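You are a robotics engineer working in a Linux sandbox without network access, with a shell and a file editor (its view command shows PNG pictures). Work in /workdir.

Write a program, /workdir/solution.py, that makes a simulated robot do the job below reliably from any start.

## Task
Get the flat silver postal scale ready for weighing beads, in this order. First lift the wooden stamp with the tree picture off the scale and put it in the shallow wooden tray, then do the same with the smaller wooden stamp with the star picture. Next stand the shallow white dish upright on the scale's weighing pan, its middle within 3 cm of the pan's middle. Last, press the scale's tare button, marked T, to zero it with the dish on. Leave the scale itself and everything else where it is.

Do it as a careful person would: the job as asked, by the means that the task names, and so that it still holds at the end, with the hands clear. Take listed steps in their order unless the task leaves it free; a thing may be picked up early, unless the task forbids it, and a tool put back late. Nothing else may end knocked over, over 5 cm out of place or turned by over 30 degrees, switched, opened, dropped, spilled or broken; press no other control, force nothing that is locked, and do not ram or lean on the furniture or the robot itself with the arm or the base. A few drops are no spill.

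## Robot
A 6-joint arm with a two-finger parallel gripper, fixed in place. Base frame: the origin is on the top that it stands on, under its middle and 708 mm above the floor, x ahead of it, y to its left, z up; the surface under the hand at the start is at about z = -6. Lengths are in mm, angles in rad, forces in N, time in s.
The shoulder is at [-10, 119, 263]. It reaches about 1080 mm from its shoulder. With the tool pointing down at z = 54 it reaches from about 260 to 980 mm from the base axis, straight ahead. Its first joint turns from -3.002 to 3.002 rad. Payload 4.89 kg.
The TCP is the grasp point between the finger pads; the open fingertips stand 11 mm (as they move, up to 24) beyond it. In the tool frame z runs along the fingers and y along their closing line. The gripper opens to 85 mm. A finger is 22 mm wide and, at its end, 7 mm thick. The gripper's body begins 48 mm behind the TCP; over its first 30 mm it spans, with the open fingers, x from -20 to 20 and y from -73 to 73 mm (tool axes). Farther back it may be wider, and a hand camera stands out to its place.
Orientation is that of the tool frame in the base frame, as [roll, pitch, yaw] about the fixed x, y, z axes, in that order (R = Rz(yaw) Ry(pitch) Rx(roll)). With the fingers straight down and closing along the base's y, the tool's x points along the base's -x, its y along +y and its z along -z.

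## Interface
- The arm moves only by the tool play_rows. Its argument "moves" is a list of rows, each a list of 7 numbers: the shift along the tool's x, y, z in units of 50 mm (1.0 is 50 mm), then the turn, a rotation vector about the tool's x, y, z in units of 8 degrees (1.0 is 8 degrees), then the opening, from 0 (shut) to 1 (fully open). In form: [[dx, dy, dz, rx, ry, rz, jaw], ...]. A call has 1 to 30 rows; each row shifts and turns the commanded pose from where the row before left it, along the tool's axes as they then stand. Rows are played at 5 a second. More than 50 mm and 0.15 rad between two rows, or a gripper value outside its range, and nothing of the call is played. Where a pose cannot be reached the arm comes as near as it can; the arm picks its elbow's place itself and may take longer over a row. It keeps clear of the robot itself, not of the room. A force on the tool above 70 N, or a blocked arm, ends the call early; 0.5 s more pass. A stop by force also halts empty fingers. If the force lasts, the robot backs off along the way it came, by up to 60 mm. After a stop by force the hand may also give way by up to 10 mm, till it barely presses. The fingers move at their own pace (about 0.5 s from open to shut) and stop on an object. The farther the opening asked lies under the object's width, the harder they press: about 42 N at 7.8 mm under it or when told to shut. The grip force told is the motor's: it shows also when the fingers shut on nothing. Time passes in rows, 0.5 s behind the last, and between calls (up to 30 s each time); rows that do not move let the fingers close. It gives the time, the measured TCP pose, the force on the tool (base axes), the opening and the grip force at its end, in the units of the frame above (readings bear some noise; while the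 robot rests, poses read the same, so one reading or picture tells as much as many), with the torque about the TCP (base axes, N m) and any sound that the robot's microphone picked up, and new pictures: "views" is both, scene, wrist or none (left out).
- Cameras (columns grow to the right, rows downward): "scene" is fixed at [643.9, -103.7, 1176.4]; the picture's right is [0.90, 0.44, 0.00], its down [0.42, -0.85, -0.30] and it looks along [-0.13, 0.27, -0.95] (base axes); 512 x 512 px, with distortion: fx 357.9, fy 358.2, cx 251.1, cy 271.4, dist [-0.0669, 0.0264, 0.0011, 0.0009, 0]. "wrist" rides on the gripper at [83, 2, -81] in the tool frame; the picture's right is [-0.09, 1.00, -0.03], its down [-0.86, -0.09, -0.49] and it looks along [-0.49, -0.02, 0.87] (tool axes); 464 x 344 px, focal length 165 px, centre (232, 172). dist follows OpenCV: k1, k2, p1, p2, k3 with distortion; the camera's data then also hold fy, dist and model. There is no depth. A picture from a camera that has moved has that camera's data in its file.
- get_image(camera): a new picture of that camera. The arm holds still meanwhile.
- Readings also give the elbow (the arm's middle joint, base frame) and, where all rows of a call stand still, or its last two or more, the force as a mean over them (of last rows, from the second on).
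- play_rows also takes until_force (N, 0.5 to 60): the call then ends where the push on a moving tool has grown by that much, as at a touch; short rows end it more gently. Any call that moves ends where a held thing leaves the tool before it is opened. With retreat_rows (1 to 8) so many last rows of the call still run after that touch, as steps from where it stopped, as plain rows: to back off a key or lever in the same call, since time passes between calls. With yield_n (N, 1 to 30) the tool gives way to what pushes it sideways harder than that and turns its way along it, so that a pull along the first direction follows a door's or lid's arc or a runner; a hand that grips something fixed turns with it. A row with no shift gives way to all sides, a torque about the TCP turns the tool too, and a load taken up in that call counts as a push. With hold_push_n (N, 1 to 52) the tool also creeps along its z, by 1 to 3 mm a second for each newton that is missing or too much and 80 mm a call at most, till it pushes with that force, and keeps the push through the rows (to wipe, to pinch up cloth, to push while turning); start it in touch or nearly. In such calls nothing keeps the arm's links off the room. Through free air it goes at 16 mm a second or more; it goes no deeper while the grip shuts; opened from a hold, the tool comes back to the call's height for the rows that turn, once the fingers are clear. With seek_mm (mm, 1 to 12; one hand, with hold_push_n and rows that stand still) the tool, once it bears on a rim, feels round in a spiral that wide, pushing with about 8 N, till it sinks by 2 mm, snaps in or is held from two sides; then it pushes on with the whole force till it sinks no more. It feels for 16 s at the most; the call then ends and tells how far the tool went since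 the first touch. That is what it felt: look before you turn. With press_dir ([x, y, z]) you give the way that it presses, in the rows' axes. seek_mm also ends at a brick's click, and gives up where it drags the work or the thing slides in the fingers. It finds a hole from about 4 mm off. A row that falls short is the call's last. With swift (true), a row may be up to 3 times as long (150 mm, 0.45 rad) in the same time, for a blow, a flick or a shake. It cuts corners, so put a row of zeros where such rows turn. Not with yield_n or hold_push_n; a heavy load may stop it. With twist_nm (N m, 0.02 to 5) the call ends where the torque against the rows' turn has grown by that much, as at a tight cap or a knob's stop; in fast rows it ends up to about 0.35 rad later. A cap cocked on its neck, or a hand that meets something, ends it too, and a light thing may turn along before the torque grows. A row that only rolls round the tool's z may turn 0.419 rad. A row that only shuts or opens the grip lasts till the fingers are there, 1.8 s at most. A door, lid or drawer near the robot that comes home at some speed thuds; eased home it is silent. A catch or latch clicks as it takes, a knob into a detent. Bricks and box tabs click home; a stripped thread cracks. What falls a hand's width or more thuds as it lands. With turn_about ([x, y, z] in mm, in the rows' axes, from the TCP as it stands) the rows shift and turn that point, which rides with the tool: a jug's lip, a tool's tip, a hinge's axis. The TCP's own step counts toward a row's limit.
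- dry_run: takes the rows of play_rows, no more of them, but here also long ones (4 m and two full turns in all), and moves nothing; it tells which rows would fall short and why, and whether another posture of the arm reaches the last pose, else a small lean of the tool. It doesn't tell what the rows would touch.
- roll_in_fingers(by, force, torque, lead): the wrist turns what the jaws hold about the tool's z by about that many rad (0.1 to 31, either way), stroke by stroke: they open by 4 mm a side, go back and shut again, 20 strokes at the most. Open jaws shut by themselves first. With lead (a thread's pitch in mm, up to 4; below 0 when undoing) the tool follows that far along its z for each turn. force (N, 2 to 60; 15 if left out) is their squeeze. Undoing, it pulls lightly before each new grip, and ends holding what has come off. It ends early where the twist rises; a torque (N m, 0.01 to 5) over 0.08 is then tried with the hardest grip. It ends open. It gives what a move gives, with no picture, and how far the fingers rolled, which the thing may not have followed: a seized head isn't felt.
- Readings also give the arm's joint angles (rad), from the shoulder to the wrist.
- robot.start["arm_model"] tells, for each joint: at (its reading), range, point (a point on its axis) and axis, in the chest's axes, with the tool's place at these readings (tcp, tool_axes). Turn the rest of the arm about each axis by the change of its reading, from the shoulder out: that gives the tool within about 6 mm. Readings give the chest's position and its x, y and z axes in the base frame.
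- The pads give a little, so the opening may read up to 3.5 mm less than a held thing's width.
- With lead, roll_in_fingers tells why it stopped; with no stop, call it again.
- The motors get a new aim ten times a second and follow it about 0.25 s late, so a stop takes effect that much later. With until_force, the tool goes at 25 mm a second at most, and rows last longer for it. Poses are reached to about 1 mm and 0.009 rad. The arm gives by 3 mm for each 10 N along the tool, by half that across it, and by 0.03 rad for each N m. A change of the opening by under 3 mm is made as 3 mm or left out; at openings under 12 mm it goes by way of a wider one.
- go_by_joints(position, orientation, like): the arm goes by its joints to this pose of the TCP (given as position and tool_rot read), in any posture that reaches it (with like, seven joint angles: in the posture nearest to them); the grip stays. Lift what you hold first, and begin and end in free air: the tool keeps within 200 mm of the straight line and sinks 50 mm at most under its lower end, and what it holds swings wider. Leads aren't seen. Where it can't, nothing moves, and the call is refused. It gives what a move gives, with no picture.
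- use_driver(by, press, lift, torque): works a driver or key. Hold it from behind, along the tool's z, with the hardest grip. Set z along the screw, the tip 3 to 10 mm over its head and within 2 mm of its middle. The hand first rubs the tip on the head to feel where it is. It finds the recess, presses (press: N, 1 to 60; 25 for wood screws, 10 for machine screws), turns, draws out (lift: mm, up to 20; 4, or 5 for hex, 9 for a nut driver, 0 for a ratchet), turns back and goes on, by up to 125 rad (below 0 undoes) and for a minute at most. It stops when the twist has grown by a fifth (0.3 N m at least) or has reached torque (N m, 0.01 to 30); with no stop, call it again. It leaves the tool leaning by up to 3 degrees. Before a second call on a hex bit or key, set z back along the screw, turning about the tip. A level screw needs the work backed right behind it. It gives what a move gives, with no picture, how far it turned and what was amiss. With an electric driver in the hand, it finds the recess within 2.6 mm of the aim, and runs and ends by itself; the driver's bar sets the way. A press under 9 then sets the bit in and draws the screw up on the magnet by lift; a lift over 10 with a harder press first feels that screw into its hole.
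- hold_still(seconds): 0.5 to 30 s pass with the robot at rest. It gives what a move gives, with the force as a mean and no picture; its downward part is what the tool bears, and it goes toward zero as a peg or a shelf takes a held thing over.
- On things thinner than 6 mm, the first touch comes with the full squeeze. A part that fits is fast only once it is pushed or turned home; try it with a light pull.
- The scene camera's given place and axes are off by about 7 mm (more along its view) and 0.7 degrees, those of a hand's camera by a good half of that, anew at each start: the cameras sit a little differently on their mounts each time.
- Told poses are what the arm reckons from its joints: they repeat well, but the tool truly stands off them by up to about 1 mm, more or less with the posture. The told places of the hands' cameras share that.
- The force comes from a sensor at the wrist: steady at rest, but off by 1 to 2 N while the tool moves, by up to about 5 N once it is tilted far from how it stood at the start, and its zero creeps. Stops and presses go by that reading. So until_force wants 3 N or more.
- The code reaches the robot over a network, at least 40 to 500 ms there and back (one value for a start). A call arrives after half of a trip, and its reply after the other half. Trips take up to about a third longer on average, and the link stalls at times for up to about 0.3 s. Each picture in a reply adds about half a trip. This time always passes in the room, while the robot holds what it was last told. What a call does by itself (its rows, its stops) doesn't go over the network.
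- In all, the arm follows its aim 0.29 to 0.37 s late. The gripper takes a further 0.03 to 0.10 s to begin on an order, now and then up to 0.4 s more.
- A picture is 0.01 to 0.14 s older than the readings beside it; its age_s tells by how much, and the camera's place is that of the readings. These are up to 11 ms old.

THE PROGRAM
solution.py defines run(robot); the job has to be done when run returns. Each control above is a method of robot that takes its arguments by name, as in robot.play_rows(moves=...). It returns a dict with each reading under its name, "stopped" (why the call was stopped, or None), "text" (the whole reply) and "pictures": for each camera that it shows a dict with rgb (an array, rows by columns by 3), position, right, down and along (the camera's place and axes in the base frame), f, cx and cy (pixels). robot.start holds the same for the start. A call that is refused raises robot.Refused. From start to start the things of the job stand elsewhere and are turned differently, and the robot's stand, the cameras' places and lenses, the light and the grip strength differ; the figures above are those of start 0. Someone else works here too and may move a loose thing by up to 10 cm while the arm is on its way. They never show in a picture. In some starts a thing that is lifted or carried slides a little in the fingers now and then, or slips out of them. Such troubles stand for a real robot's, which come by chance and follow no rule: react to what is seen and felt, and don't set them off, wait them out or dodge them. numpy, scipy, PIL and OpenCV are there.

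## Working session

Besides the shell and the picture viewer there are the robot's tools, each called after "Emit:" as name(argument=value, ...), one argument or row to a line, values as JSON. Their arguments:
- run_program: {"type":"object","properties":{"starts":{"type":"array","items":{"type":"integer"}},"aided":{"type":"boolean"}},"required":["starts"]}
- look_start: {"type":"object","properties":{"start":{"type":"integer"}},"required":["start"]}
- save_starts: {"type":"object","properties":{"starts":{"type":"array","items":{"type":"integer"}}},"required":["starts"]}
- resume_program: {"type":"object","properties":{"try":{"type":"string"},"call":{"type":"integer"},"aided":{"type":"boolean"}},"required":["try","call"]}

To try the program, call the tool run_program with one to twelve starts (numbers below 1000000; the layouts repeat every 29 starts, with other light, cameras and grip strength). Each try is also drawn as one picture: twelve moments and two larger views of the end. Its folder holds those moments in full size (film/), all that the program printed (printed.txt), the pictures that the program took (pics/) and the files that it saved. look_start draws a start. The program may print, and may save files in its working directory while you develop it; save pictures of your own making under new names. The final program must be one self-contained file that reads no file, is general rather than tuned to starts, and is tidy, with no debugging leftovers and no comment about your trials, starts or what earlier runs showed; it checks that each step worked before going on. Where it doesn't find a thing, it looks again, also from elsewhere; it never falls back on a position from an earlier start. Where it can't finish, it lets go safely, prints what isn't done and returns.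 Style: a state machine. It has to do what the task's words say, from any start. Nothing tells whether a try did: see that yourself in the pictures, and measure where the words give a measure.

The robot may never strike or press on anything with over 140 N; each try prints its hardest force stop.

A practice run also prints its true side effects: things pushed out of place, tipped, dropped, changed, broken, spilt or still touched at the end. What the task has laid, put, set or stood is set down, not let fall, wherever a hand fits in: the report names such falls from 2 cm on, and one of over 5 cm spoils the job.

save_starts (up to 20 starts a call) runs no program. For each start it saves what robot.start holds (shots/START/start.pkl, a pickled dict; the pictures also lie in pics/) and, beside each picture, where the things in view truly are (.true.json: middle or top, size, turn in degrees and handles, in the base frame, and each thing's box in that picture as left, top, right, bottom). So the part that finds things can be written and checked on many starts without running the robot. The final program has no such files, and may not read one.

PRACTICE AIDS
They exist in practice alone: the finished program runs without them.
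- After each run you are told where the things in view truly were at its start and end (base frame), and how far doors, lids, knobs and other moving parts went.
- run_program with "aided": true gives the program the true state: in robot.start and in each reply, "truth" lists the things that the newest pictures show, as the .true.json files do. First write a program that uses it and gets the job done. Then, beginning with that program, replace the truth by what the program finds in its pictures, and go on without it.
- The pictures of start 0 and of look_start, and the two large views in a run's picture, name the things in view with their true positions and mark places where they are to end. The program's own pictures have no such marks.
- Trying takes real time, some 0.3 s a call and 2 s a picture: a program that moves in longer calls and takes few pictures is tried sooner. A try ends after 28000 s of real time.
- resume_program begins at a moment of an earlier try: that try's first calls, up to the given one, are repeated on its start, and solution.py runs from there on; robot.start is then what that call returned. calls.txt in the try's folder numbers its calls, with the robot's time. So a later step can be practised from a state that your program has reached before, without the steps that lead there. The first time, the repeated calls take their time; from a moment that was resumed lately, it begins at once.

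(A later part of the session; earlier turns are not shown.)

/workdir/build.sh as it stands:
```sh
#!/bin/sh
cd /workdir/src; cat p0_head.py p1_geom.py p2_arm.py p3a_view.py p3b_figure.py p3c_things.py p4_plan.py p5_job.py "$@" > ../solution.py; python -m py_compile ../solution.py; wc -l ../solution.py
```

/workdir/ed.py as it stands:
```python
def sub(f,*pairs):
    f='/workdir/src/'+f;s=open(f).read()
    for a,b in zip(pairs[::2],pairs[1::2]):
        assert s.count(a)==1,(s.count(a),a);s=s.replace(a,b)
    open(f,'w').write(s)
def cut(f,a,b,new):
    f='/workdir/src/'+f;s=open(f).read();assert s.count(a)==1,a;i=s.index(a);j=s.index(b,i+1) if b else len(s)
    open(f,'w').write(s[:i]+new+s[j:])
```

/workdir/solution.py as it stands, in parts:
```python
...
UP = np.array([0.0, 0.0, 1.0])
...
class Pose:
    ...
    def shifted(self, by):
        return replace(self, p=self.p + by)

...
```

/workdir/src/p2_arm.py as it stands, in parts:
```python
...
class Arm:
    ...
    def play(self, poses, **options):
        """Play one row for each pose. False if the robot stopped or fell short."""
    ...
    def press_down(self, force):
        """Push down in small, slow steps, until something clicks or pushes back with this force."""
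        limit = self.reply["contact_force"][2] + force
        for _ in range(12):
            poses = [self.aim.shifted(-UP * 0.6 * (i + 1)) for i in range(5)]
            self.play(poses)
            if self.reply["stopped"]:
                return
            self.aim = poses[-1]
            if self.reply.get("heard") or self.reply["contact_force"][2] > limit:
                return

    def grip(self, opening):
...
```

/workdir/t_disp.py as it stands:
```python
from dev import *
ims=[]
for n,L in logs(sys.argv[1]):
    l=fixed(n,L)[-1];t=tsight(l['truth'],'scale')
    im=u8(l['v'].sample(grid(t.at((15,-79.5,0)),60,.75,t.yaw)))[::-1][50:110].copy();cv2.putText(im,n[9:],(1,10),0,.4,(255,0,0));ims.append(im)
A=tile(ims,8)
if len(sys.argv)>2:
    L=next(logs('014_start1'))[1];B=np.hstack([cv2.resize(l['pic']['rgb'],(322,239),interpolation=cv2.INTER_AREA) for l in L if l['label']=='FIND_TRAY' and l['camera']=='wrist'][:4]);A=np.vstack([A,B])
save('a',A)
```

```bash
cd /workdir && cat src/p5_job.py
```

```text
# --------------------------------------------------------------------------- the job

AHEAD = level(0.0)
USUAL_SIZE = 1.08   # of things against their figures, until the scale is measured
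HOVER = 45.0
TRAY_TWIST = 0.3
PRESS_FORCES = (25, 35, 48)
MOST_VISITS = 10    # to any one state for any one part of the job


class State(Enum):
    FIND_SCALE = auto()
    FIND_TRAY = auto()
    FIND_STAMP = auto()
    APPROACH_STAMP = auto()
    PICK_STAMP = auto()
    CARRY_STAMP = auto()
    PLACE_STAMP = auto()
    CHECK_STAMP = auto()
    FIND_DISH = auto()
    APPROACH_DISH = auto()
    PICK_DISH = auto()
    PLACE_DISH = auto()
    CHECK_DISH = auto()
    PRESS_TARE = auto()
    CHECK_ZERO = auto()
    DONE = auto()


class Stuck(Exception):
    """The job can't go on."""


class Slipped(Exception):
    """What the hand held has left it."""


class Job:
    """What is known of the workplace, and one method for each state, which gives the next."""

    def __init__(self, robot):
        self.robot, self.arm = robot, Arm(robot)
        pictures, pose = robot.start["pictures"], self.arm.pose
        self.camera = pose.axes.T @ (pictures["wrist"]["position"] - pose.p)
        past_fingers = Rotation.from_euler("y", radians(15))
        self.sight = past_fingers.apply(pose.axes.T @ pictures["wrist"]["along"])
        self.fix = np.zeros(6)  # of the hand camera on its mount
        self.view = View(pictures["wrist"], pose, self.arm.opening)
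        self.overviews = [View(pictures["scene"]), self.view]
        self.table, self.size = 0.0, USUAL_SIZE
        self.scale = self.tray = self.dish = None
        self.stamps, self.placed = [], []  # still to be moved, and already in the tray
        self.clutter, self.felt = [], []   # obstacles seen at the tray, and met by the fingers
        self.hold = self.grasp = self.opening = self.pinch = self.held_width = None
        self.bite = BITES[0]
        self.presses = 0
        self.to_do = ["put the tree stamp in the tray", "put the star stamp in the tray",
                      "stand the dish on the pan", "zero the scale"]

    # ---- moving

    def go(self, pose, opening=None, step=45.0):
        """Move through free air, keeping watch on what the hand holds."""
        for _ in range(2):
            arrived = self.arm.move(pose, opening, step)
            stopped = self.arm.reply["stopped"]
            if not arrived:
                self.arm.wait(1)
            self.check_grip()
            if arrived:
                return
            if stopped:
                raise Stuck(f"the arm was stopped ({stopped})")
        raise Stuck("the arm can't get to where it has to be")

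    def check_grip(self):
        if self.held_width and self.arm.opening < 0.4 * self.held_width:
            self.held_width = None
            raise Slipped

    def take(self, least, most):
        """Shut the fingers. True if they hold something of such a width."""
        self.arm.grip(0)
        if least < self.arm.opening < most:
            self.held_width = self.arm.opening
        return bool(self.held_width)

    def release(self, gap):
        self.arm.grip(self.arm.opening + gap)
        self.held_width = None

    def low_pose(self, place, back, height, lean=STAMP_LEAN):
        """A pose that faces a place from the robot's side, with the wrist kept low."""
        p = at_height(place - self.arm.outward(place) * back, self.table + height)
        return Pose(p, self.arm.straight_heading(p) + TRAY_TWIST, lean)

    def lookout(self, direction, lean):
        """A high pose near the robot, from where the hand camera sees far."""
        return self.low_pose(self.arm.shoulder + 490 * direction, 0, 245, radians(lean))

    @property
    def gate(self):
        """The pose through which the hand comes to the tray and leaves it."""
        return self.low_pose(self.tray.top, 290, 92)

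    def has_headroom(self, place):
        """Whether the wrist may swing high there, clear of what hangs over the tray's corner."""
        return span(place - self.tray.top) > 520

    def leave_tray(self):
        if self.tray and span(self.arm.aim.p - self.tray.top) < 270:
            self.go(self.gate)

    # ---- looking

    def look(self, *poses):
        """A view from the first of these poses that the arm can get to, else from where it is."""
        pose = next(filter(self.arm.can_go, poses), None)
        if pose:
            self.go(pose)
        picture = self.robot.get_image(camera="wrist")["pictures"]["wrist"]
        self.view = View(picture, self.arm.pose, self.arm.opening, self.fix)
        return self.view

    def look_down(self, place, distance, twist, lean, aside=0):
        """A view of a place from above, as nearly with this twist and lean (degrees) as can be."""
        self.leave_tray()
        focus = self.camera + self.sight * distance + (0, aside, 0)
        heading = bearing(self.arm.outward(place)) + radians(twist)
        return self.look(*(Pose.bringing(focus, place, heading + radians(more), radians(lean))
                           for more in (0, 20, -20, 40, -40, 70, -70, 110, -110, 150)))

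    def look_across(self, place, back, height, lean=55):
        """A view of a place from the robot's side, steeper if the place is too near for that."""
        return self.look(*(self.low_pose(place, share * back, height, share * radians(lean))
                           for share in (1, 0.75, 0.5, 0.25)))

    def look_at_scale(self, lean):
        twist = np.degrees(self.arm.aim.heading - bearing(self.arm.outward(self.scale.top)))
        self.arm.jaw = FULL_OPENING
        return self.look_down(self.scale.at((0, -8, 0)), 225, twist, lean)

    def scene(self):
        return View(self.robot.get_image(camera="scene")["pictures"]["scene"])

    def peek(self, place):
        """A view of a place from high up, where the hand is clear of whatever stands there."""
        if self.arm.radius(place) < 650:
            return self.look_down(place, 320, 170, 30)
        return self.look(self.lookout(self.arm.outward(place), 50))

    def measure(self, guess):
        """Look for a thing near a guess from two places; it may lie higher or tilted."""
        if self.has_headroom(guess.top):
            views = [self.look_down(guess.top, 220, *way) for way in ((170, 40), (180, 12))]
        else:
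            views = [self.look_across(guess.top, *way) for way in ((190, 100), (100, 82))]
        found = [locate(replace(guess, top=guess.top + UP * rise), view, 120, rise=6, tilt=0.05)
                 for view in views for rise in (0, 15)]
        found = [refined(thing, views, 8, rise=8, growth=0.01, tilt=0.1) for thing in found]
        return best([thing for thing in found if -6 < thing.box.foot[2] - self.table < 32], guess)

    def search(self, figures, inspect, near, within):
        """Inspect the likeliest places for a thing, and look from elsewhere if it isn't there."""
        for azimuth in (None, -15, 25, -55, 55):
            if azimuth is not None:
                self.leave_tray()
                self.look(self.lookout(level(radians(azimuth)), 25))
                self.overviews = [self.view, self.scene()]
            tried = []
            for figure in figures:
                guess = figure.standing(at_height(near, self.table + 5), self.size)
                places = [place for view in self.overviews
                          for place in candidates(guess, view, within, count=8)
                          if place.match > 0.45 and span(place.top - near) < within]
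                places.sort(key=lambda place: 0.2 * span(place.top - near) / within - place.match)
                for place in places:
                    untried = all(span(place.top - other) > guess.box.width for other in tried)
                    if untried and len(tried) < 4:
                        tried.append(place.top)
                        thing = inspect(at_height(place.top, self.table))
                        if thing.sure:
                            return thing
        raise Stuck(f"the {figures[-1].name} is nowhere to be seen")

    def in_tray(self, stamp):
        inside, box = tray_inside(self.tray), stamp.box
        return inside.beside(box.outline(1)).max() < 4 and box.foot[2] < inside.foot[2] + 7

    def on_pan(self, dish):
        offset = dish.box.foot - self.scale.at(PAN)
        return span(offset) < 18 and abs(offset[2]) < 10

    # ---- the scale and the tray

    def find_scale(self):
        """Find the scale, view it from all round to correct the hand camera, and measure it."""
        def inspect(place):
            guess = SCALE.standing(place, self.size)
            return locate(guess, self.look_down(guess.top, 320, 15, 25), 130, growth=0.06)

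        scale = self.search([TREE, SCALE], inspect, AHEAD * 450, 750)
        views = [self.view] + [self.look_down(scale.top, *way) for way in
                               ((200, 165, 5), (215, 90, 42, 60), (200, 15, 10, -70))]
        self.fix = mount_correction(views, scale.top)
        for view in views:
            view.correct(self.fix)
        scale = refined(scale, views, 12, rise=10, growth=0.05)
        if not scale.sure:
            self.overviews = [self.view, self.scene()]
            return State.FIND_SCALE
        self.scale, self.table, self.size = scale, scale.box.foot[2], scale.size
        self.overviews.append(views[0])
        for figure in (TREE, STAR):
            guess = figure.standing(scale.top, scale.size)
            self.stamps.append(best([locate(guess, view, 120) for view in views[-2:]], guess))
        return State.FIND_TRAY

    def find_tray(self):
        """Find the tray, measure it from near by, and note what is in and around it."""
        def face(tray):
            return locate(tray, self.look_across(tray.top, 290, 150, 50), 130, growth=0.01)

        def inspect(place):
            tray = locate(TRAY.standing(place, self.size), self.peek(place), 130, growth=0.01)
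            return face(tray) if tray.sure else tray

        tray = self.tray and face(self.tray)
        if not (tray and tray.sure):
            tray = self.search([TRAY], inspect, self.scale.top, 1100)
        views = [self.view, self.look_across(tray.top, 150, 100)]
        self.tray = refined(tray, views, 6, growth=0.01)
        self.clutter = things_beside(self.tray, views[0])
        self.clutter += [stamp.box for stamp in stamps_in(self.tray, views)]
        self.leave_tray()
        if not self.tray.sure:
            return State.FIND_TRAY
        return State.CARRY_STAMP if self.held_width else State.APPROACH_STAMP

    # ---- the stamps

    def plan_place(self, hold):
        later = [Hold.planned(stamp.box, self.bite) for stamp in self.stamps[1:]]
        obstacles = self.clutter + [stamp.box for stamp in self.placed]
        return plan_tray(self.arm, self.tray, obstacles, [hold] + later)

    def find_stamp(self):
        """The stamp isn't where it was expected: look for it near by, and then everywhere."""
        def inspect(place):
            return self.measure(figure.standing(place + UP * 3, self.size))

        self.arm.grip(FULL_OPENING)
        figure, place = self.stamps[0].figure, at_height(self.stamps[0].top, self.table)
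        stamp = inspect(place)
        if not stamp.sure:
            self.leave_tray()
            self.overviews = [self.view, self.scene()]
            stamp = self.search([figure], inspect, place, 350)
        self.stamps[0] = stamp
        return self.next_stamp() if self.in_tray(stamp) else State.APPROACH_STAMP

    def approach_stamp(self):
        """Hover over the stamp, ready to take it, and see that it is still there."""
        stamp = self.stamps[0]
        if not stamp.sure:
            return State.FIND_STAMP
        button = Box.column(self.scale.at(BUTTON) + UP * 3, 8 * self.size)
        obstacles = [button, self.scale.box, *tray_walls(self.tray), *self.clutter, *self.felt,
                     *(other.box for other in self.stamps[1:] + self.placed)]
        most_twist = 2 * pi if self.has_headroom(stamp.top) else 2.3
        for self.bite in BITES:
            for way in stamp_grasps(self.arm, stamp.box, self.bite, obstacles, most_twist):
                self.hold, self.grasp, self.opening = way
                if self.arm.can_go(self.grasp.shifted(UP * HOVER), self.grasp):
                    break
            else:
                raise Stuck(f"the {stamp.figure.name} is out of reach")
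            if self.plan_place(self.hold)[0] > self.bite / 2:
                break
        self.go(self.grasp.shifted(UP * HOVER), FULL_OPENING)
        self.look()
        self.stamps[1:] = [updated(other, self.view) for other in self.stamps[1:]]
        now = locate(stamp, self.view, 120, growth=0.02)
        if now.confirms(stamp, 2.5):
            self.stamps[0] = now
            return State.PICK_STAMP
        if now.sure:
            self.stamps[0] = now
            return State.APPROACH_STAMP
        return State.FIND_STAMP

    def pick_stamp(self):
        """Lower the fingers beside the stamp and shut them. Note where something is in the way."""
        arm, stamp, width = self.arm, self.stamps[0], self.hold.box.width
        self.go(self.grasp.shifted(UP * 30), self.opening)
        if arm.touch(self.grasp.p - arm.aim.p, 6):
            self.go(arm.aim.shifted(UP * 2))
        now = refined(stamp, [self.look()], 4, growth=0.02)
        if now.confirms(stamp, 5):
            if arm.pose.p[2] < self.grasp.p[2] + 12 and self.take(width - 6, width + 5):
                self.stamps[0], self.hold = now, Hold.seen(now.box, arm.pose)
                return State.CARRY_STAMP
            tips = low_tip(self.opening) + np.outer((-1, 1), (0, self.opening / 2 + 4, 0))
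            self.felt += [Box.column(arm.pose.p + arm.pose.axes @ tip, 5) for tip in tips]
        arm.grip(self.opening)
        self.go(self.grasp.shifted(UP * HOVER))
        return State.FIND_STAMP

    def carry_stamp(self):
        """Lift the stamp, bring it before the tray, and see that the tray is still there."""
        arm, gate = self.arm, self.gate
        if span(arm.aim.p - self.tray.top) < 270:
            self.go(arm.aim.raised_to(self.tray.top[2] + 14 - self.hold.box.foot[2]))
        else:
            self.go(arm.aim.raised_to(gate.p[2]))
        if arm.twist(arm.aim) > 2:
            radius = arm.radius(arm.aim.p)
            p = arm.aim.p + arm.outward(arm.aim.p) * (np.clip(radius, 520, 650) - radius)
            self.go(Pose(p, arm.straight_heading(p) + 1.2, STAMP_LEAN))
        self.go(gate)
        tray = updated(self.tray, self.look())
        if tray.shift_from(self.tray) > 15:
            self.tray = tray
            return State.FIND_TRAY
        return State.PLACE_STAMP

    def stamp_in_hand(self):
        """See how the stamp sits in the fingers now, as it may have slid."""
        pose, stamp = self.arm.pose, self.stamps[0]
        turn = Rotation.from_euler("z", pose.heading)
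        guess = replace(stamp, top=pose.p + turn.apply(self.hold.box.top))
        found = [locate(replace(guess, top=guess.top - UP * sunk), self.view, 20,
                        rise=5, growth=0.0005, tilt=0.1) for sunk in (0, 8)]
        stamp = best(found, guess)
        if stamp.sure:
            self.stamps[0], self.hold = stamp, Hold.seen(stamp.box, pose)

    def place_stamp(self):
        """Hover over a free place in the tray, lower the stamp until it stands, and let go."""
        arm = self.arm
        for _ in range(2):
            self.stamp_in_hand()
            self.placed = [updated(stamp, self.view) for stamp in self.placed]
            room, foot, heading = self.plan_place(self.hold)
            if room < -5:
                raise Stuck("no free place in the tray is within reach")
            pose = self.hold.pose(foot, heading)
            self.go(pose.shifted(UP * 36))
            self.look()
        touched = arm.touch(-UP * 50, 3.5)
        self.check_grip()
        early = arm.pose.p[2] - pose.p[2] > 12
        if touched and not early:
            self.release(RELEASE_GAP + 1)
        self.go(pose.shifted(UP * 36), step=20)
        return State.FIND_TRAY if self.held_width else State.CHECK_STAMP

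    def check_stamp(self):
        self.arm.grip(FULL_OPENING)
        guess = self.stamps[0].figure.standing(
            at_height(self.arm.pose.p, tray_inside(self.tray).foot[2]), self.stamps[0].size)
        stamp = locate(guess, self.look(), 80, rise=3, tilt=0.03)
        self.stamps[0] = stamp if stamp.sure else guess
        return self.next_stamp() if stamp.sure and self.in_tray(stamp) else State.FIND_STAMP

    def next_stamp(self):
        self.placed.append(self.stamps.pop(0))
        self.to_do.pop(0)
        self.felt.clear()
        self.leave_tray()
        return State.APPROACH_STAMP if self.stamps else State.FIND_DISH

    # ---- the dish

    def find_dish(self):
        def inspect(place):
            dish = locate(DISH.standing(place, self.size), self.peek(place), 110, rise=3)
            return self.measure(dish) if dish.sure else dish

        self.arm.grip(FULL_OPENING)
        dish = self.dish
        if dish:
            dish = self.measure(DISH.standing(at_height(dish.top, self.table), self.size))
        if not (dish and dish.sure):
            self.overviews.append(self.scene())
            dish = self.search([DISH], inspect, self.scale.top, 750)
        if dish.box.foot[2] < self.table + 4:  # too low to be propped up on anything
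            dish = DISH.standing(at_height(dish.top, self.table), dish.size)
        self.dish = dish
        return State.CHECK_DISH if self.on_pan(dish) else State.APPROACH_DISH

    def approach_dish(self):
        """Hover over the dish's wall, ready to take it, and see that it is still there."""
        dish = self.dish
        for self.pinch in dish_pinches(self.arm, dish, [MOUNTING_PLATE, self.scale.box]):
            pose = self.pinch.pose(dish)
            if self.arm.can_go(pose.backed(50), pose):
                break
        else:
            raise Stuck("the dish is out of reach")
        self.go(pose.backed(50), DISH_OPENING)
        now = locate(dish, self.look(), 120)
        if not now.confirms(dish, 8):
            self.dish = now if now.sure else dish
            return State.FIND_DISH
        self.dish = now
        return State.PICK_DISH

    def pick_dish(self):
        arm, dish, pose = self.arm, self.dish, self.pinch.pose(self.dish)
        self.go(pose.backed(28))
        arm.touch(pose.p - arm.aim.p, 6)
        if np.linalg.norm(arm.pose.p - pose.p) < 5 and self.take(2, 12):
            self.go(pose.shifted(UP * 10))
            under_plate = dish.box.length / 2 + 20 - MOUNTING_PLATE.beside(dish.top)
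            if under_plate > 0:
                way_out = level(bearing(self.scale.top - dish.top))
                self.go(arm.aim.shifted(way_out * 1.4 * under_plate))
            self.go(arm.aim.shifted(UP * 35))
            return State.PLACE_DISH
        arm.grip(DISH_OPENING)
        self.go(pose.backed(50), step=20)
        return State.FIND_DISH

    def place_dish(self):
        """Bring the dish over the pan's middle, lower it until it stands, and let go."""
        arm = self.arm
        goal = DISH.standing(self.scale.at(PAN), self.dish.size)
        poses = [replace(self.pinch, side=side).pose(goal) for side in DISH_SIDES]
        pose = max(poses, key=lambda pose: min(arm.slack(pose.p, pose.axes), 30)
                   - abs(arm.twist(pose) - arm.twist(arm.aim)))
        self.go(pose.shifted(UP * 26))
        scale = updated(self.scale, self.look())
        if scale.shift_from(self.scale) > 10:
            self.scale = scale
            return State.PLACE_DISH
        arm.touch(-UP * 38, 3.5)
        self.check_grip()
        self.release(20)
        self.go(arm.aim.backed(50), step=20)
        self.dish = goal
        return State.CHECK_DISH

    def check_dish(self):
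        views = [self.look_at_scale(lean) for lean in (35, 12)]
        self.scale = updated(self.scale, views[1])
        dish = refined(locate(self.dish, views[1], 100), views, 4, rise=5, tilt=0.05)
        if not (dish.sure and self.on_pan(dish)):
            return State.FIND_DISH
        self.dish, self.to_do = dish, self.to_do[-1:]
        return State.PRESS_TARE

    # ---- the tare

    def press_tare(self):
        """Press the button with the shut fingers until it clicks."""
        arm, button = self.arm, self.scale.at(BUTTON)
        if self.presses == len(PRESS_FORCES):
            raise Stuck("the scale doesn't answer to its tare button")
        for turn in (0, 0.5, -0.5, 1, -1, 2, -2):
            pose = Pose.bringing(low_tip(0), button, arm.aim.heading + turn, radians(10))
            if arm.can_go(pose.shifted(UP * 50), pose):
                break
        else:
            raise Stuck("the tare button is out of reach")
        self.go(pose.shifted(UP * 50), 0)
        self.go(pose.shifted(UP * 5), step=20)
        arm.press_down(PRESS_FORCES[self.presses])
        self.presses += 1
        self.go(pose.shifted(UP * 50))
        return State.CHECK_ZERO

    def check_zero(self):
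        self.arm.wait(1.5)
        for lean in (12, 30):
            view = self.look_at_scale(lean)
            self.scale = updated(self.scale, view)
            if not self.on_pan(updated(self.dish, view)):
                return State.CHECK_DISH
            if shows_zero(self.scale, view):
                self.to_do.clear()
                return State.DONE
        return State.PRESS_TARE

    # ---- trouble

    def after_slip(self):
        """What has slipped out lies somewhere under the hand."""
        if self.stamps:
            self.stamps[0] = replace(self.stamps[0], top=self.arm.pose.p)
            return State.FIND_STAMP
        self.dish = replace(self.dish, top=self.arm.pose.p)
        return State.FIND_DISH

    def let_go(self):
        """Set down whatever the hand holds, right where it is, and lift the hand clear."""
        if self.held_width:
            self.arm.touch(-UP * (self.arm.pose.p[2] - self.table), 3.5)
            self.release(12)
        if self.arm.pose.p[2] < self.table + 66:
            self.arm.move(self.arm.aim.raised_to(self.table + 68), step=20)


def run(robot):
    job, state, visits = Job(robot), State.FIND_SCALE, Counter()
    try:
        while state is not State.DONE:
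            visits[state, len(job.to_do)] += 1
            if visits[state, len(job.to_do)] > MOST_VISITS:
                raise Stuck(f"the step {state.name} keeps failing")
            try:
                state = getattr(job, state.name.lower())()
            except Slipped:
                state = job.after_slip()
        print("The stamps are in the tray, the dish is on the pan and the scale reads zero.")
    except (Stuck, robot.Refused) as trouble:
        print(f"Stopping, as {trouble}. Not done: {'; '.join(job.to_do)}.")
        job.let_go()
```

```bash
cd /workdir && python t_disp.py '035*'; grep -h -i "heard\|click" runs/035*/printed.txt | head -20
```

```text
(no output)
```

View /workdir/v/a.png

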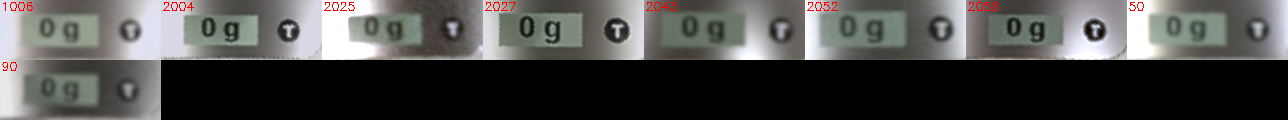

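```bash
cd /workdir && python - <<'E'
from ed import *
sub('src/p2_arm.py', '''        """Push down in small, slow steps, until something clicks or pushes back with this force."""
        limit = self.reply["contact_force"][2] + force
        for _ in range(12):
            poses = [self.aim.shifted(-UP * 0.6 * (i + 1)) for i in range(5)]
            self.play(poses)
            if self.reply["stopped"]:
                return
            self.aim = poses[-1]
            if self.reply.get("heard") or self.reply["contact_force"][2] > limit:
                return
''', '''        """Push down in small, slow steps, to one step past a click or until this force is met."""
        limit, clicked = self.reply["contact_force"][2] + force, False
        for _ in range(12):
            poses = [self.aim.shifted(-UP * 0.6 * (i + 1)) for i in range(5)]
            self.play(poses)
            if self.reply["stopped"]:
                return
            self.aim = poses[-1]
            if clicked or self.reply["contact_force"][2] > limit:
                return
            clicked = bool(self.reply.get("heard"))
''')
E
./build.sh; awk 'length>100' solution.py; python -m pyflakes solution.py 2>&1 | head; cat src/p3a_view.py src/p3b_figure.py
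```

```text
1454 ../solution.py
python3.13: No module named pyflakes
# --------------------------------------------------------------------------- cameras

TONES = np.float32([(1 / 3, 1 / 3, 1 / 3),  # lightness
                    (1, -1, 0),             # redness against green
                    (0.5, 0.5, -1)])        # yellowness against blue


def grid(middle, half, step=1.0, yaw=0.0):
    """A level square of points; columns run along yaw, rows to the left of it."""
    ticks = np.arange(-int(half / step), int(half / step) + 1) * step
    return middle + ticks[None, :, None] * level(yaw) + ticks[:, None, None] * level(yaw + pi / 2)


def table_colour(rgb):
    """The colour of the white table, which makes up the brightest part of a picture."""
    pixels = cv2.blur(rgb, (5, 5))[::2, ::2].reshape(-1, 3).astype(np.float32)
    pixels = pixels[pixels.max(1) < 250]
    pale = pixels.min(1)
    return np.median(pixels[pale >= np.percentile(pale, 85)], axis=0)


def tones(rgb):
    return np.log(rgb) @ TONES.T


class View:
    """A white-balanced picture with its camera. What the hand covers is left out (NaN)."""

    def __init__(self, picture, hand=None, opening=FULL_OPENING, fix=(0,) * 6):
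        self.picture, self.hand, self.opening = picture, hand, opening
        self.correct(fix)

    def corrected_camera(self, fix):
        """The camera's place and axes, shifted and turned by fix on its mount."""
        axes = np.column_stack([self.picture[name] for name in ("right", "down", "along")])
        return (self.picture["position"] + axes @ fix[:3],
                axes @ Rotation.from_rotvec(fix[3:]).as_matrix())

    def correct(self, fix):
        self.position, self.axes = self.corrected_camera(fix)
        self.rgb = self.picture["rgb"] / table_colour(self.picture["rgb"]) + np.float32(0.04)
        if self.hand is not None:
            covered = np.zeros(self.rgb.shape[:2], np.uint8)
            for part in hand_parts(self.opening):
                corners = self.project(self.hand.p + part @ self.hand.axes.T)
                cv2.fillConvexPoly(covered, cv2.convexHull(corners.round().astype(np.int32)), 1)
            self.rgb[cv2.dilate(covered, np.ones((3, 3))) > 0] = np.nan

    def project(self, points):
        x, y, z = np.moveaxis((points - self.position) @ self.axes, -1, 0)
        x, y = np.clip([x, y] / np.maximum(z, 1e-3), -4, 4)
        camera = self.picture
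        k1, k2, p1, p2, k3 = camera["dist"] if camera.get("dist") is not None else np.zeros(5)
        r2 = x * x + y * y
        stretch = 1 + r2 * (k1 + r2 * (k2 + r2 * k3)) + 2 * (p1 * y + p2 * x)
        fx, fy = camera["f"], camera.get("fy", camera["f"])
        return np.stack([camera["cx"] - 0.5 + fx * (x * stretch + p2 * r2),
                         camera["cy"] - 0.5 + fy * (y * stretch + p1 * r2)], -1)

    def colours(self, pixels):
        return cv2.remap(self.rgb, pixels.astype(np.float32), None, cv2.INTER_LINEAR,
                         borderValue=(np.nan,) * 3)

    def tones(self, points):
        """The tones seen at a two-dimensional array of points."""
        return tones(self.colours(self.project(points)))

    def grain(self, points):
        """The size of a pixel there."""
        return np.abs((points - self.position) @ self.axes[:, 2]) / self.picture["f"]

    def slide(self, point, z):
        """The point at height z that looks the same as this one."""
        ray = point - self.position
        return self.position + ray * (z - self.position[2]) / ray[..., 2:]


def peak_offset(before, peak, after):
    """Where the top of a parabola through three neighbouring values lies."""
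    return np.clip(0.5 * (before - after) / np.minimum(before - 2 * peak + after, -1e-9), -1, 1)


def matched_marks(a, b, middle):
    """Marks that two views share, as the points of a level plane where each view shows them."""
    step, patch, reach = 1.25, 8, 22
    points = grid(middle, 320, step)
    first, second = (view.tones(points)[..., 0].astype(np.float32) for view in (a, b))
    shared = ndimage.minimum_filter(np.isfinite(first + second), 2 * patch + 9)
    shared &= ndimage.minimum_filter(np.ones_like(shared), 2 * (patch + reach) + 1, mode="constant")
    first, second = (np.nan_to_num(np.exp(light)) for light in (first, second))
    first, second = (cv2.GaussianBlur(x, (0, 0), 0.8) - cv2.GaussianBlur(x, (0, 0), 3)
                     for x in (first, second))
    corners = cv2.goodFeaturesToTrack(first, 120, 0.03, 6, mask=np.uint8(shared), blockSize=9)
    marks = []
    for col, row in [] if corners is None else corners[:, 0].astype(int):
        def around(image, half):
            return image[row - half:row + half + 1, col - half:col + half + 1]
        fit = cv2.matchTemplate(around(second, patch + reach), around(first, patch),
                                cv2.TM_CCOEFF_NORMED)
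        i, j = np.unravel_index(fit.argmax(), fit.shape)
        if fit[i, j] > 0.85 and 0 < min(i, j) and max(i, j) < 2 * reach:
            shift = (j - reach + peak_offset(*fit[i, j - 1:j + 2]),
                     i - reach + peak_offset(*fit[i - 1:i + 2, j]), 0)
            marks.append((points[row, col], points[row, col] + step * np.array(shift)))
    return np.reshape(marks, (-1, 2, 3))


def robust_fit(misses, start, expected, doubt, tolerance):
    """Least squares that discounts misses beyond tolerance and stays near what is expected."""
    def residuals(x):
        m = misses(x) / tolerance
        return np.concatenate([np.sign(m) * np.sqrt(np.log1p(m * m)), (x - expected) / doubt])

    doubt = np.asarray(doubt, float)
    return least_squares(residuals, start, x_scale=doubt, max_nfev=40).x


def mount_correction(views, middle):
    """How the hand camera truly sits, from views of one place with the hand turned differently."""
    pairs = [(a, b, matched_marks(a, b, middle)) for a in views for b in views if a is not b]

    def angles_between_rays(fix):
        angles = []
        for a, b, marks in pairs:
            (pa, axes_a), (pb, axes_b) = a.corrected_camera(fix), b.corrected_camera(fix)
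            ray_a = unit(marks[:, 0] - a.position) @ a.axes @ axes_a.T
            ray_b = unit(marks[:, 1] - b.position) @ b.axes @ axes_b.T
            base = unit(pa - pb)
            spread = np.linalg.norm(np.cross([ray_a, ray_b], base), axis=(0, 2))
            angles.append(np.cross(ray_a, ray_b) @ base / spread)
        return np.concatenate(angles)

    fix = np.zeros(6)
    for tolerance in (0.01, 0.003, 0.0015):
        fix = robust_fit(angles_between_rays, fix, 0, (2, 2, 3, 0.004, 0.004, 0.004), tolerance)
    return fix


# --------------------------------------------------------------------------- finding outlines

@dataclass(frozen=True, eq=False)
class Stroke:
    """An outline on a thing's top, as points with outward normals.

    Each tint weighs the change of tones from outside to inside so that 1 is a clear edge.
    With a drop it is a silhouette: sides that face the camera show that much lower.
    """
    points: np.ndarray
    normals: np.ndarray
    tints: np.ndarray
    drop: float = 0.0

    @staticmethod
    def along(corners, tints, depth=0.0, drop=0.0):
        """The stroke through corners, given counter-clockwise, at a depth below the top."""
        corners = np.insert(np.array(corners, float), 2, -depth, axis=1)
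        sides = np.roll(corners, -1, 0) - corners
        shares = np.ceil(64 * span(sides) / span(sides).sum() - 0.01).astype(int)
        points = [corner + side * (i + 0.5) / share
                  for corner, side, share in zip(corners, sides, shares) for i in range(share)]
        normals = np.repeat(unit(np.cross(sides, UP)), shares, 0)
        return Stroke(np.array(points), normals, np.array(tints, np.float32), drop)

    def shown(self, thing, view):
        facing = dot(self.normals @ thing.axes.T, view.position - thing.at(self.points)) > 0
        return self.points - np.outer(facing, UP * self.drop)


@dataclass(frozen=True, eq=False)
class Figure:
    """What a kind of thing looks like."""
    name: str
    extent: tuple
    strokes: list
    symmetry: float = 2 * pi
    step: float = 1.5      # of the grid on which it is looked for
    white: bool = False
    ink: tuple = None      # the tint that fills the second stroke, against the rest of the top
    least_match: float = 0.62

    def standing(self, foot, size):
        """A guess that such a thing stands at foot."""
        return Sighting(self, foot + UP * self.extent[2] * size, 0.0, size)


@dataclass(frozen=True, eq=False)
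class Sighting:
    """A thing as seen: the middle of its top, its turn, its size against the figure's."""
    figure: Figure
    top: np.ndarray
    yaw: float
    size: float
    tilt: tuple = (0.0, 0.0)
    match: float = 0.0

    @property
    def axes(self):
        turn = Rotation.from_rotvec([*self.tilt, 0]) * Rotation.from_rotvec(UP * self.yaw)
        return turn.as_matrix()

    @property
    def box(self):
        return Box(self.top, self.yaw, *np.multiply(self.figure.extent, self.size))

    @property
    def sure(self):
        return self.match > self.figure.least_match

    def at(self, points):
        return self.top + self.size * np.asarray(points) @ self.axes.T

    def shift_from(self, other):
        """How far its edge has moved since another sighting."""
        turn = wrap(self.yaw - other.yaw, self.figure.symmetry) if self.figure.symmetry else 0
        return span(self.top - other.top) + abs(turn) * self.box.length / 2

    def confirms(self, other, within):
        """Whether it bears out another sighting, which takes less than to find a thing anew."""
        return self.match > 0.8 * self.figure.least_match and self.shift_from(other) < within


def overall(scores):
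    """One score from those of a figure's strokes; the worst counts most."""
    return (np.mean(scores, 0) + np.min(scores, 0)) / 2


def edge_field(image, width, tints):
    """The edges of a top view as complex numbers, up to 1 long, that point out of the tint.

    For several tints the angles are doubled, so that either way counts alike.
    """
    rows, cols = np.gradient(image @ tints.T, axis=(0, 1))
    edges = np.nan_to_num(-cols - 1j * rows)
    edges = np.take_along_axis(edges, np.abs(edges).argmax(-1)[..., None], -1)[..., 0] * width
    return (edges / np.sqrt(np.abs(edges) ** 2 + 0.5)) ** min(len(tints), 2)


def whiteness(image, width):
    """The share of white or light grey around each point of a top view."""
    white = (np.abs(image - (-0.3, 0, 0.04)) < (0.9, 0.11, 0.2)).all(-1)
    return ndimage.uniform_filter(white.astype(np.float32), width)


def candidates(guess, view, reach, count=4):
    """The likeliest places of a thing within reach of a guess, at its height and size."""
    figure = guess.figure
    step = max(figure.step, reach / 260)
    rim = int(0.75 * max(figure.extent) * guess.size / step) + 1
    points = grid(guess.top, reach + rim * step, step)
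    image = cv2.GaussianBlur(view.tones(points), (3, 3), 0.8)
    width = 2.5 * np.hypot(1, view.grain(points) / step)

    def pairs(field):
        return np.dstack([field.real, field.imag]).astype(np.float32)

    def score(stroke, field, yaw):
        turned = replace(guess, yaw=yaw)
        marks = view.slide(turned.at(stroke.shown(turned, view)), guess.top[2]) - guess.top
        cols, rows, _ = np.clip(marks.T / step, -rim, rim).round().astype(int) + rim
        kernel = np.zeros((2 * rim + 1,) * 2, complex)
        angles = (bearing(stroke.normals) + yaw) * min(len(stroke.tints), 2)
        np.add.at(kernel, (rows, cols), np.exp(1j * angles) / len(angles))
        return cv2.matchTemplate(field, pairs(kernel), cv2.TM_CCORR)

    fields = [(stroke, pairs(edge_field(image, width, stroke.tints))) for stroke in figure.strokes]
    yaws = np.linspace(0, figure.symmetry, int(figure.symmetry * rim / 3) + 1, endpoint=False)
    scores = np.array([overall([score(*field, yaw) for field in fields]) for yaw in yaws])
    if figure.white:
        scores *= np.minimum(1.3 * whiteness(image, rim)[rim:-rim, rim:-rim], 1)
    peaks = np.argwhere((scores == ndimage.maximum_filter(scores, 5, mode="wrap")) & (scores > 0.2))
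    peaks = peaks[np.argsort(-scores[tuple(peaks.T)])[:count]]
    return [replace(guess, top=points[i + rim, j + rim], yaw=yaws[turn], match=scores[turn, i, j])
            for turn, i, j in peaks]


def edges_near(thing, stroke, view, reach):
    """The edges that a view shows within reach of a stroke.

    Gives the stroke's points in view, their normals in the picture, the edges' pixels
    and their contrast.
    """
    points = stroke.shown(thing, view)
    pixels = view.project(thing.at(points))
    tangents = view.project(thing.at(points + np.cross(UP, stroke.normals))) - pixels
    normals = unit(tangents[:, ::-1] * (-1, 1))
    reach = min(reach / view.grain(thing.top), 30) + 1.5
    steps = np.arange(-int(2 * reach) - 6, int(2 * reach) + 7) / 2
    across = pixels[:, None] + normals[:, None] * steps[:, None]
    profiles = sum(view.colours(across + side * unit(tangents)[:, None]) for side in (-1, 0, 1))
    windows = np.lib.stride_tricks.sliding_window_view(profiles, 13, axis=1)
    steps, weights = steps[6:-6], stroke.tints @ TONES

    contrast = (np.log(windows[..., 4] / windows[..., 8]) @ weights.T).max(-1)
    in_view = np.isfinite(contrast[:, len(steps) // 2])
    contrast = np.nan_to_num(contrast)
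    peaks = np.maximum(contrast, 0) * (contrast == ndimage.maximum_filter1d(contrast, 3))
    best = np.arange(len(points)), (np.tanh(peaks / 2) / (1 + (steps / reach) ** 2)).argmax(1)

    window = windows[best] / windows[best].mean(-1, keepdims=True)
    slope = np.nan_to_num(weights @ (window[..., :-2] - window[..., 2:])).max(1)
    slope = np.maximum(slope, 1e-3) ** 3
    offsets = steps[best[1]] + slope @ np.linspace(-2.5, 2.5, 11) / slope.sum(1)
    return [x[in_view] for x in (points, normals, pixels + normals * offsets[:, None], peaks[best])]


def inked(thing, view):
    """How clearly a stamp's picture has the right colour, from 0 to 1."""
    wood, picture = (view.tones(thing.at([share * stroke.points]))[0] @ thing.figure.ink
                     for share, stroke in zip((0.87, 0.45), thing.figure.strokes))
    if np.isnan(wood).all() or np.isnan(picture).all():
        return 0.0
    return np.clip(np.nanmedian(picture) - np.nanmedian(wood), 0, 1)


def agreement(thing, view):
    """How well a view bears out a sighting, from 0 to 1."""
    scores = []
    for stroke in thing.figure.strokes:
        points, normals, edges, contrast = edges_near(thing, stroke, view, 0)
        misses = dot(view.project(thing.at(points)) - edges, normals)
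        fits = np.minimum(contrast, 1) / (1 + (misses / 1.3) ** 4)
        scores.append(fits.sum() / max(len(fits), 0.4 * len(stroke.points)))
    return overall(scores) * (inked(thing, view) if thing.figure.ink else 1)


def refined(thing, views, reach, rise=0.3, growth=0.005, tilt=0.002):
    """Fit a sighting to the edges in some views; height, size and tilt may be off by so much."""
    def varied(x):
        return replace(thing, top=x[:3], yaw=x[3], size=x[4], tilt=tuple(x[5:]))

    def misses(x):
        moved = varied(x)
        return np.concatenate([dot(view.project(moved.at(points)) - edges, normals)[contrast > 0.5]
                               for view, points, normals, edges, contrast in marks])

    x = expected = np.array([*thing.top, thing.yaw, thing.size, *thing.tilt])
    for part, tolerance in ((1, 2.5), (0.6, 1.5), (0.3, 0.8), (0, 0.6)):
        marks = [(view, *edges_near(varied(x), stroke, view, reach * part))
                 for view in views for stroke in thing.figure.strokes]
        x = robust_fit(misses, x, expected, (20, 20, rise, 0.3, growth, tilt, tilt), tolerance)
    return replace(varied(x), match=np.median([agreement(varied(x), view) for view in views]))


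def best(sightings, guess):
    """The best of some sightings; if there are none, the guess, as unsure."""
    return max(sightings, key=lambda thing: thing.match, default=replace(guess, match=0.0))


def locate(guess, view, reach, **doubts):
    """The sighting within reach of a guess that fits a view best."""
    places = candidates(guess, view, reach)
    found = [refined(place, [view], 3 * guess.figure.step, **doubts)
             for place in places if place.match > 0.8 * places[0].match]
    return best(found, guess)


def updated(thing, view):
    """The thing as a view shows it now; as it was, if the view doesn't show it."""
    now = locate(thing, view, 120)
    return now if now.sure else thing

Traceback (most recent call last):
  File "<stdin>", line 2, in <module>
  File "/workdir/ed.py", line 2, in sub
    f='/workdir/src/'+f;s=open(f).read()
                          ~~~~^^^
FileNotFoundError: [Errno 2] No such file or directory: '/workdir/src/src/p2_arm.py'
```

```bash
cd /workdir && cat src/p3c_things.py src/p4_plan.py
```

```text
# --------------------------------------------------------------------------- the things

def rectangle(length, width, middle=(0, 0)):
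    return np.array([(1, -1), (1, 1), (-1, 1), (-1, -1)]) * (length / 2, width / 2) + middle


def circle(radius, middle=(0, 0)):
    return radius * level(np.linspace(0, 2 * pi, 64, endpoint=False))[:, :2] + middle


def mirrored(right_half):
    return right_half + [(-x, y) for x, y in right_half[::-1] if x]


def wooden_top(length, width):
    return Stroke.along(rectangle(length, width), [(6, 0, 0), (0, 0, 8)])


TREE_PICTURE = mirrored([(19.5, -18.2), (7.5, -6.4), (15.5, -6.3), (5.5, 4.6), (11, 4.7), (0, 23)])
STAR_PICTURE = mirrored([(0, -7.6), (8.5, -12), (5.7, -2.2), (11.8, 4), (3, 3.8), (0, 13)])
TREE = Figure("tree stamp", (53, 59, 22), [
    wooden_top(53, 59), Stroke.along(TREE_PICTURE, [(-1, -6, 0)])], ink=(-0.5, -4, 0))
STAR = Figure("star stamp", (35, 35, 22), [
    wooden_top(35, 35), Stroke.along(STAR_PICTURE, [(0, 0, 8)])], ink=(1, 0, 3))
OTHER_STAMP = Figure("stamp", (47, 47, 22), [
    Stroke.along(rectangle(47, 47), [(5, 0, 0)])], symmetry=pi / 2, least_match=0.85)

PAN, DISPLAY, BUTTON = (0, 17, 0), (0, -79.5, 0), (51.3, -79.5, 2)
SCALE = Figure("scale", (157, 203, 17), [
    Stroke.along(rectangle(155, 200.5), [(6, 0, 0), (-6, 0, 0)]),
    Stroke.along(rectangle(55, 22, DISPLAY[:2]), [(0, -25, 12)]),
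    Stroke.along(circle(8, BUTTON[:2]), [(-4, 0, 0)], depth=-1)], step=2.5)

TRAY = Figure("tray", (277, 185, 26), [
    Stroke.along(rectangle(275.5, 183.5), [(0, 5, 3)], depth=1.2, drop=22)],
    symmetry=pi, step=6, least_match=0.8)
DISH = Figure("dish", (91, 91, 29), [
    Stroke.along(circle(46.2), [(14, 0, 0), (-14, 0, 0)], depth=2)],
    symmetry=0, step=2, white=True, least_match=0.7)


def tray_inside(tray):
    box, walls = tray.box, 15 * tray.size
    return replace(box, length=box.length - walls, width=box.width - walls, height=20 * tray.size)


def tray_walls(tray):
    thickness = 7.5 * tray.size
    return [replace(side, top=side.top + level(side.yaw) * (side.length - thickness) / 2,
                    length=thickness) for side in map(tray.box.quarter_turned, range(4))]


def stamps_in(tray, views):
    """The stamps of any kind that lie in the tray."""
    inside = tray_inside(tray)
    guess = OTHER_STAMP.standing(inside.foot, tray.size)
    found = [refined(place, views, 5, growth=0.05)
             for place in candidates(guess, views[-1], inside.length / 2, count=10)
             if inside.beside(place.box.outline(1)).max() < 4]
    return [stamp for stamp in found if stamp.sure]


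def things_beside(tray, view):
    """Columns around tall, strongly coloured things, such as a mug or a bottle, near the tray."""
    points = grid(tray.box.foot, 700, 4)
    _, red, yellow = np.moveaxis(view.tones(points), -1, 0)
    vivid = ((red > 0.62) | (yellow < -0.6)) & (tray.box.beside(points) > 4)
    vivid &= tray.box.beside(view.slide(points, tray.top[2])) > 4
    vivid = ndimage.binary_closing(vivid, iterations=8)
    blobs, count = ndimage.label(ndimage.binary_opening(vivid, iterations=4))
    columns = []
    for blob in range(1, count + 1):
        shadow = points[blobs == blob] - view.position
        near, far = span(shadow).min(), span(shadow).max()
        base = shadow[span(shadow) < near + 70]
        ahead = bearing(base.mean(0))
        radius = np.clip(np.ptp(base @ level(ahead + pi / 2)) / 2, 32, 50)
        height = -shadow[0, 2] * (1 - (near + radius) / far)
        if height > 45:
            foot = view.position + level(ahead) * (near + radius) + UP * shadow[0, 2]
            columns.append(Box.column(foot + UP * 1.4 * height, radius))
    return columns


def shows_zero(scale, view):
    """Whether the display reads "0 g": its centred text is then too short to reach either side."""
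    x, y = np.meshgrid(np.arange(-24, 24.5, 0.5), np.arange(-3, 8.0))
    light = view.tones(scale.at(np.dstack([x, y, 0 * x]) + DISPLAY))[..., 0].mean(0)
    ink = np.percentile(light, 90) - light
    inner, outer = np.abs(x[0]) < 13, np.abs(np.abs(x[0]) - 18) < 2
    return ink[inner].mean() > max(0.1, 1.8 * ink[outer].mean())


# --------------------------------------------------------------------------- planning

STAMP_LEAN = radians(42)  # reaches the tray and keeps the wrist under what hangs above it
TIP_LIFT = 3.5            # of the fingertips over what a stamp stands on
BITES = (26, 17, 10)      # how far the fingertips reach in; less of it adds to the arm's reach
RELEASE_GAP = 7.0
DISH_FLARE = radians(24)  # of its wall
DISH_OPENING = 30.0
DISH_SIDES = np.arange(0, 2 * pi, pi / 12)


@dataclass(frozen=True, eq=False)
class Hold:
    """How a stamp sits in the leaning hand: its box, with the TCP as origin and heading 0."""
    box: Box

    @staticmethod
    def planned(stamp, bite):
        """The stamp taken across its width, the fingertips so far in from its near end."""
        foot = hand_axes(0.0, STAMP_LEAN) @ low_tip(stamp.width) - UP * TIP_LIFT
        foot[0] += max(stamp.length / 2 - bite, 0)
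        return Hold(replace(stamp, top=foot + UP * stamp.height, yaw=0.0))

    @staticmethod
    def seen(stamp, pose):
        top = Rotation.from_euler("z", -pose.heading).apply(stamp.top - pose.p)
        return Hold(replace(stamp.facing(pose.heading), top=top, yaw=0.0))

    def pose(self, foot, heading):
        """The hand's pose when the stamp stands at foot."""
        return Pose(self.carry(np.zeros(3), foot, heading), heading, STAMP_LEAN)

    def carry(self, points, foot, heading):
        """Where points that ride with the hand are when the stamp stands at foot."""
        d = points - self.box.foot
        return (foot + d[..., :1] * level(heading) + d[..., 1:2] * level(heading + pi / 2)
                + d[..., 2:] * UP)

    def low_points(self, gap):
        """The stamp's base, and the low parts of the fingers when opened by gap."""
        fingers = finger_points(self.box.width + gap) @ hand_axes(0.0, STAMP_LEAN).T
        return np.vstack([self.box.outline(10) - UP * self.box.height,
                          fingers[fingers[:, 2] < self.box.top[2] + 10]])


def stamp_grasps(arm, stamp, bite, obstacles, most_twist):
    """Ways to take a stamp, best first, as (hold, pose, opening)."""
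    ways = []
    for side in map(stamp.quarter_turned, range(4)):
        hold = Hold.planned(side, bite)
        pose = hold.pose(side.foot, side.yaw)
        if arm.twist(pose) > most_twist or not arm.reaches(pose, pose.shifted(UP * 50)):
            continue
        for gap in (16, 8):
            opening = min(side.width + gap, FULL_OPENING)
            points = pose.p + np.vstack([finger_points(opening), body_points()]) @ pose.axes.T
            room = min([6.0] + [box.clearance(points) for box in obstacles])
            merit = 4 * room + gap / 2 - 2 * abs(arm.twist(pose) - 1) - side.width / 4
            ways.append((merit, hold, pose, opening))
    return [way[1:] for way in sorted(ways, key=lambda way: -way[0])]


def plan_tray(arm, tray, obstacles, holds):
    """Find where to set stamps down in the tray, one after the other, with the most room.

    Gives the least clearance, and the foot and heading of the first stamp.
    """
    random = np.random.default_rng(0)
    inside = tray_inside(tray)
    floor = inside.foot[2]
    body = body_points() @ hand_axes(0.0, STAMP_LEAN).T

    def stand(spots):
        foot = np.insert(spots[:, None, :2], 2, floor, axis=2)
        return foot, arm.straight_heading(foot) + spots[:, 2:]

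    def room_alone(hold, spots):
        foot, heading = stand(spots)
        slack = arm.slack(hold.carry(np.zeros(3), foot, heading),
                          hand_axes(heading, STAMP_LEAN))[:, 0]
        points = hold.carry(hold.low_points(RELEASE_GAP), foot, heading)
        room = np.maximum(-inside.beside(points), inside.over(points)).min(-1)
        for box in obstacles:
            room = np.minimum(room, box.clearance(points))
            if box.top[2] > floor + 40:
                room = np.minimum(room, box.clearance(hold.carry(body, foot, heading)))
        return np.minimum(room, np.where(slack < 1, slack - 30, 6 + slack))

    def room_together(plans):
        rooms = [room_alone(hold, plans[:, i]) for i, hold in enumerate(holds)]
        if len(holds) > 1:
            foot, heading = stand(plans[:, 0])
            first = replace(holds[0].box, top=foot + UP * holds[0].box.height, yaw=heading)
            rooms.append(first.clearance(
                holds[1].carry(holds[1].low_points(RELEASE_GAP), *stand(plans[:, 1]))))
        return np.minimum(rooms, 20)

    def scatter(hold):
        a, b, twist = random.uniform((-0.45, -0.45, 0.18), (0.45, 0.45, 1.2), (3000, 3)).T
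        places = (inside.top + np.outer(a * inside.length, level(inside.yaw))
                  + np.outer(b * inside.width, level(inside.yaw + pi / 2)))
        spots = np.column_stack([places[:, :2], twist])
        room = np.minimum(room_alone(hold, spots), 15)
        return random.choice(spots[np.argsort(-room, kind="stable")[:150]], 1500)

    plans = np.stack([scatter(hold) for hold in holds], 1)
    for spread in (8, 6, 4, 3, 2, 1.5, 1, 0):
        rooms = room_together(plans)
        merit = rooms.min(0) + 0.05 * rooms.mean(0) - np.abs(plans[..., 2] - 0.3).sum(1)
        order = np.argsort(-merit)[:40]
        best, room = plans[order], rooms.min(0)[order[0]]
        noise = random.normal(size=(12, *best.shape)) * spread * (1, 1, 0.02)
        plans = np.vstack([best, *(best + noise)])
        plans[..., 2] = np.clip(plans[..., 2], 0.18, 1.2)
    foot, heading = stand(best[:1, 0])
    return room, foot[0, 0], heading[0, 0]


@dataclass(frozen=True)
class Pinch:
    """A way to hold the dish by its wall."""
    side: float    # of the dish
    facing: int    # which way along the rim the camera faces, 1 or -1
    slant: float   # of the fingers along the wall

    def pose(self, dish):
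        depth = 0.5 * dish.box.height - 4 * abs(self.slant)
        tips = level(self.side) * (dish.box.length / 2 - 3.5 - depth * np.tan(DISH_FLARE))
        axes = (hand_axes(self.side + self.facing * pi / 2, 0.0, self.facing * DISH_FLARE)
                @ Rotation.from_euler("y", self.slant).as_matrix())
        pose = Pose.of(dish.top + dish.axes @ (tips - UP * depth), dish.axes @ axes)
        return pose.backed(tip_reach(6))


def dish_pinches(arm, dish, obstacles):
    """Ways to take the dish, best first."""
    hand = np.vstack([finger_points(DISH_OPENING), body_points()])
    ways = []
    for way in product(DISH_SIDES, (1, -1), (0.25, 0.5, -0.25)):
        pinch = Pinch(*way)
        pose = pinch.pose(dish)
        if arm.reaches(pose, pose.backed(50)):
            points = pose.p + hand @ pose.axes.T
            room = min([12.0] + [box.clearance(points) for box in obstacles])
            from_plate = np.hypot(np.maximum(MOUNTING_PLATE.beside(points), 0),
                                  np.maximum(points[:, 2] - MOUNTING_PLATE.top[2], 0)).min()
            ways.append((3 * room + min(from_plate, 70) - 20 * abs(pinch.slant - 0.25)
                         - abs(arm.radius(pose.backed(arm.hand).p) - 520) / 15
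                         - 3 * abs(arm.twist(pose) - pi) + pose.p[2] - dish.top[2], pinch))
    return [pinch for _, pinch in sorted(ways, key=lambda way: -way[0])]
```

```bash
cd /workdir && python - <<'E'
from ed import *
sub('p2_arm.py', '''        """Push down in small, slow steps, until something clicks or pushes back with this force."""
        limit = self.reply["contact_force"][2] + force
        for _ in range(12):
            poses = [self.aim.shifted(-UP * 0.6 * (i + 1)) for i in range(5)]
            self.play(poses)
            if self.reply["stopped"]:
                return
            self.aim = poses[-1]
            if self.reply.get("heard") or self.reply["contact_force"][2] > limit:
                return
''', '''        """Push down in small, slow steps, to one step past a click or until this force is met."""
        limit, clicked = self.reply["contact_force"][2] + force, False
        for _ in range(12):
            poses = [self.aim.shifted(-UP * 0.6 * (i + 1)) for i in range(5)]
            self.play(poses)
            if self.reply["stopped"]:
                return
            self.aim = poses[-1]
            if clicked or self.reply["contact_force"][2] > limit:
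                return
            clicked = bool(self.reply.get("heard"))
''')
E
./build.sh; awk 'length>100' solution.py; grep -n "print(\|open(\|imwrite\|truth" solution.py
```

```text
1455 ../solution.py
1452:        print("The stamps are in the tray, the dish is on the pan and the scale reads zero.")
1454:        print(f"Stopping, as {trouble}. Not done: {'; '.join(job.to_do)}.")
```

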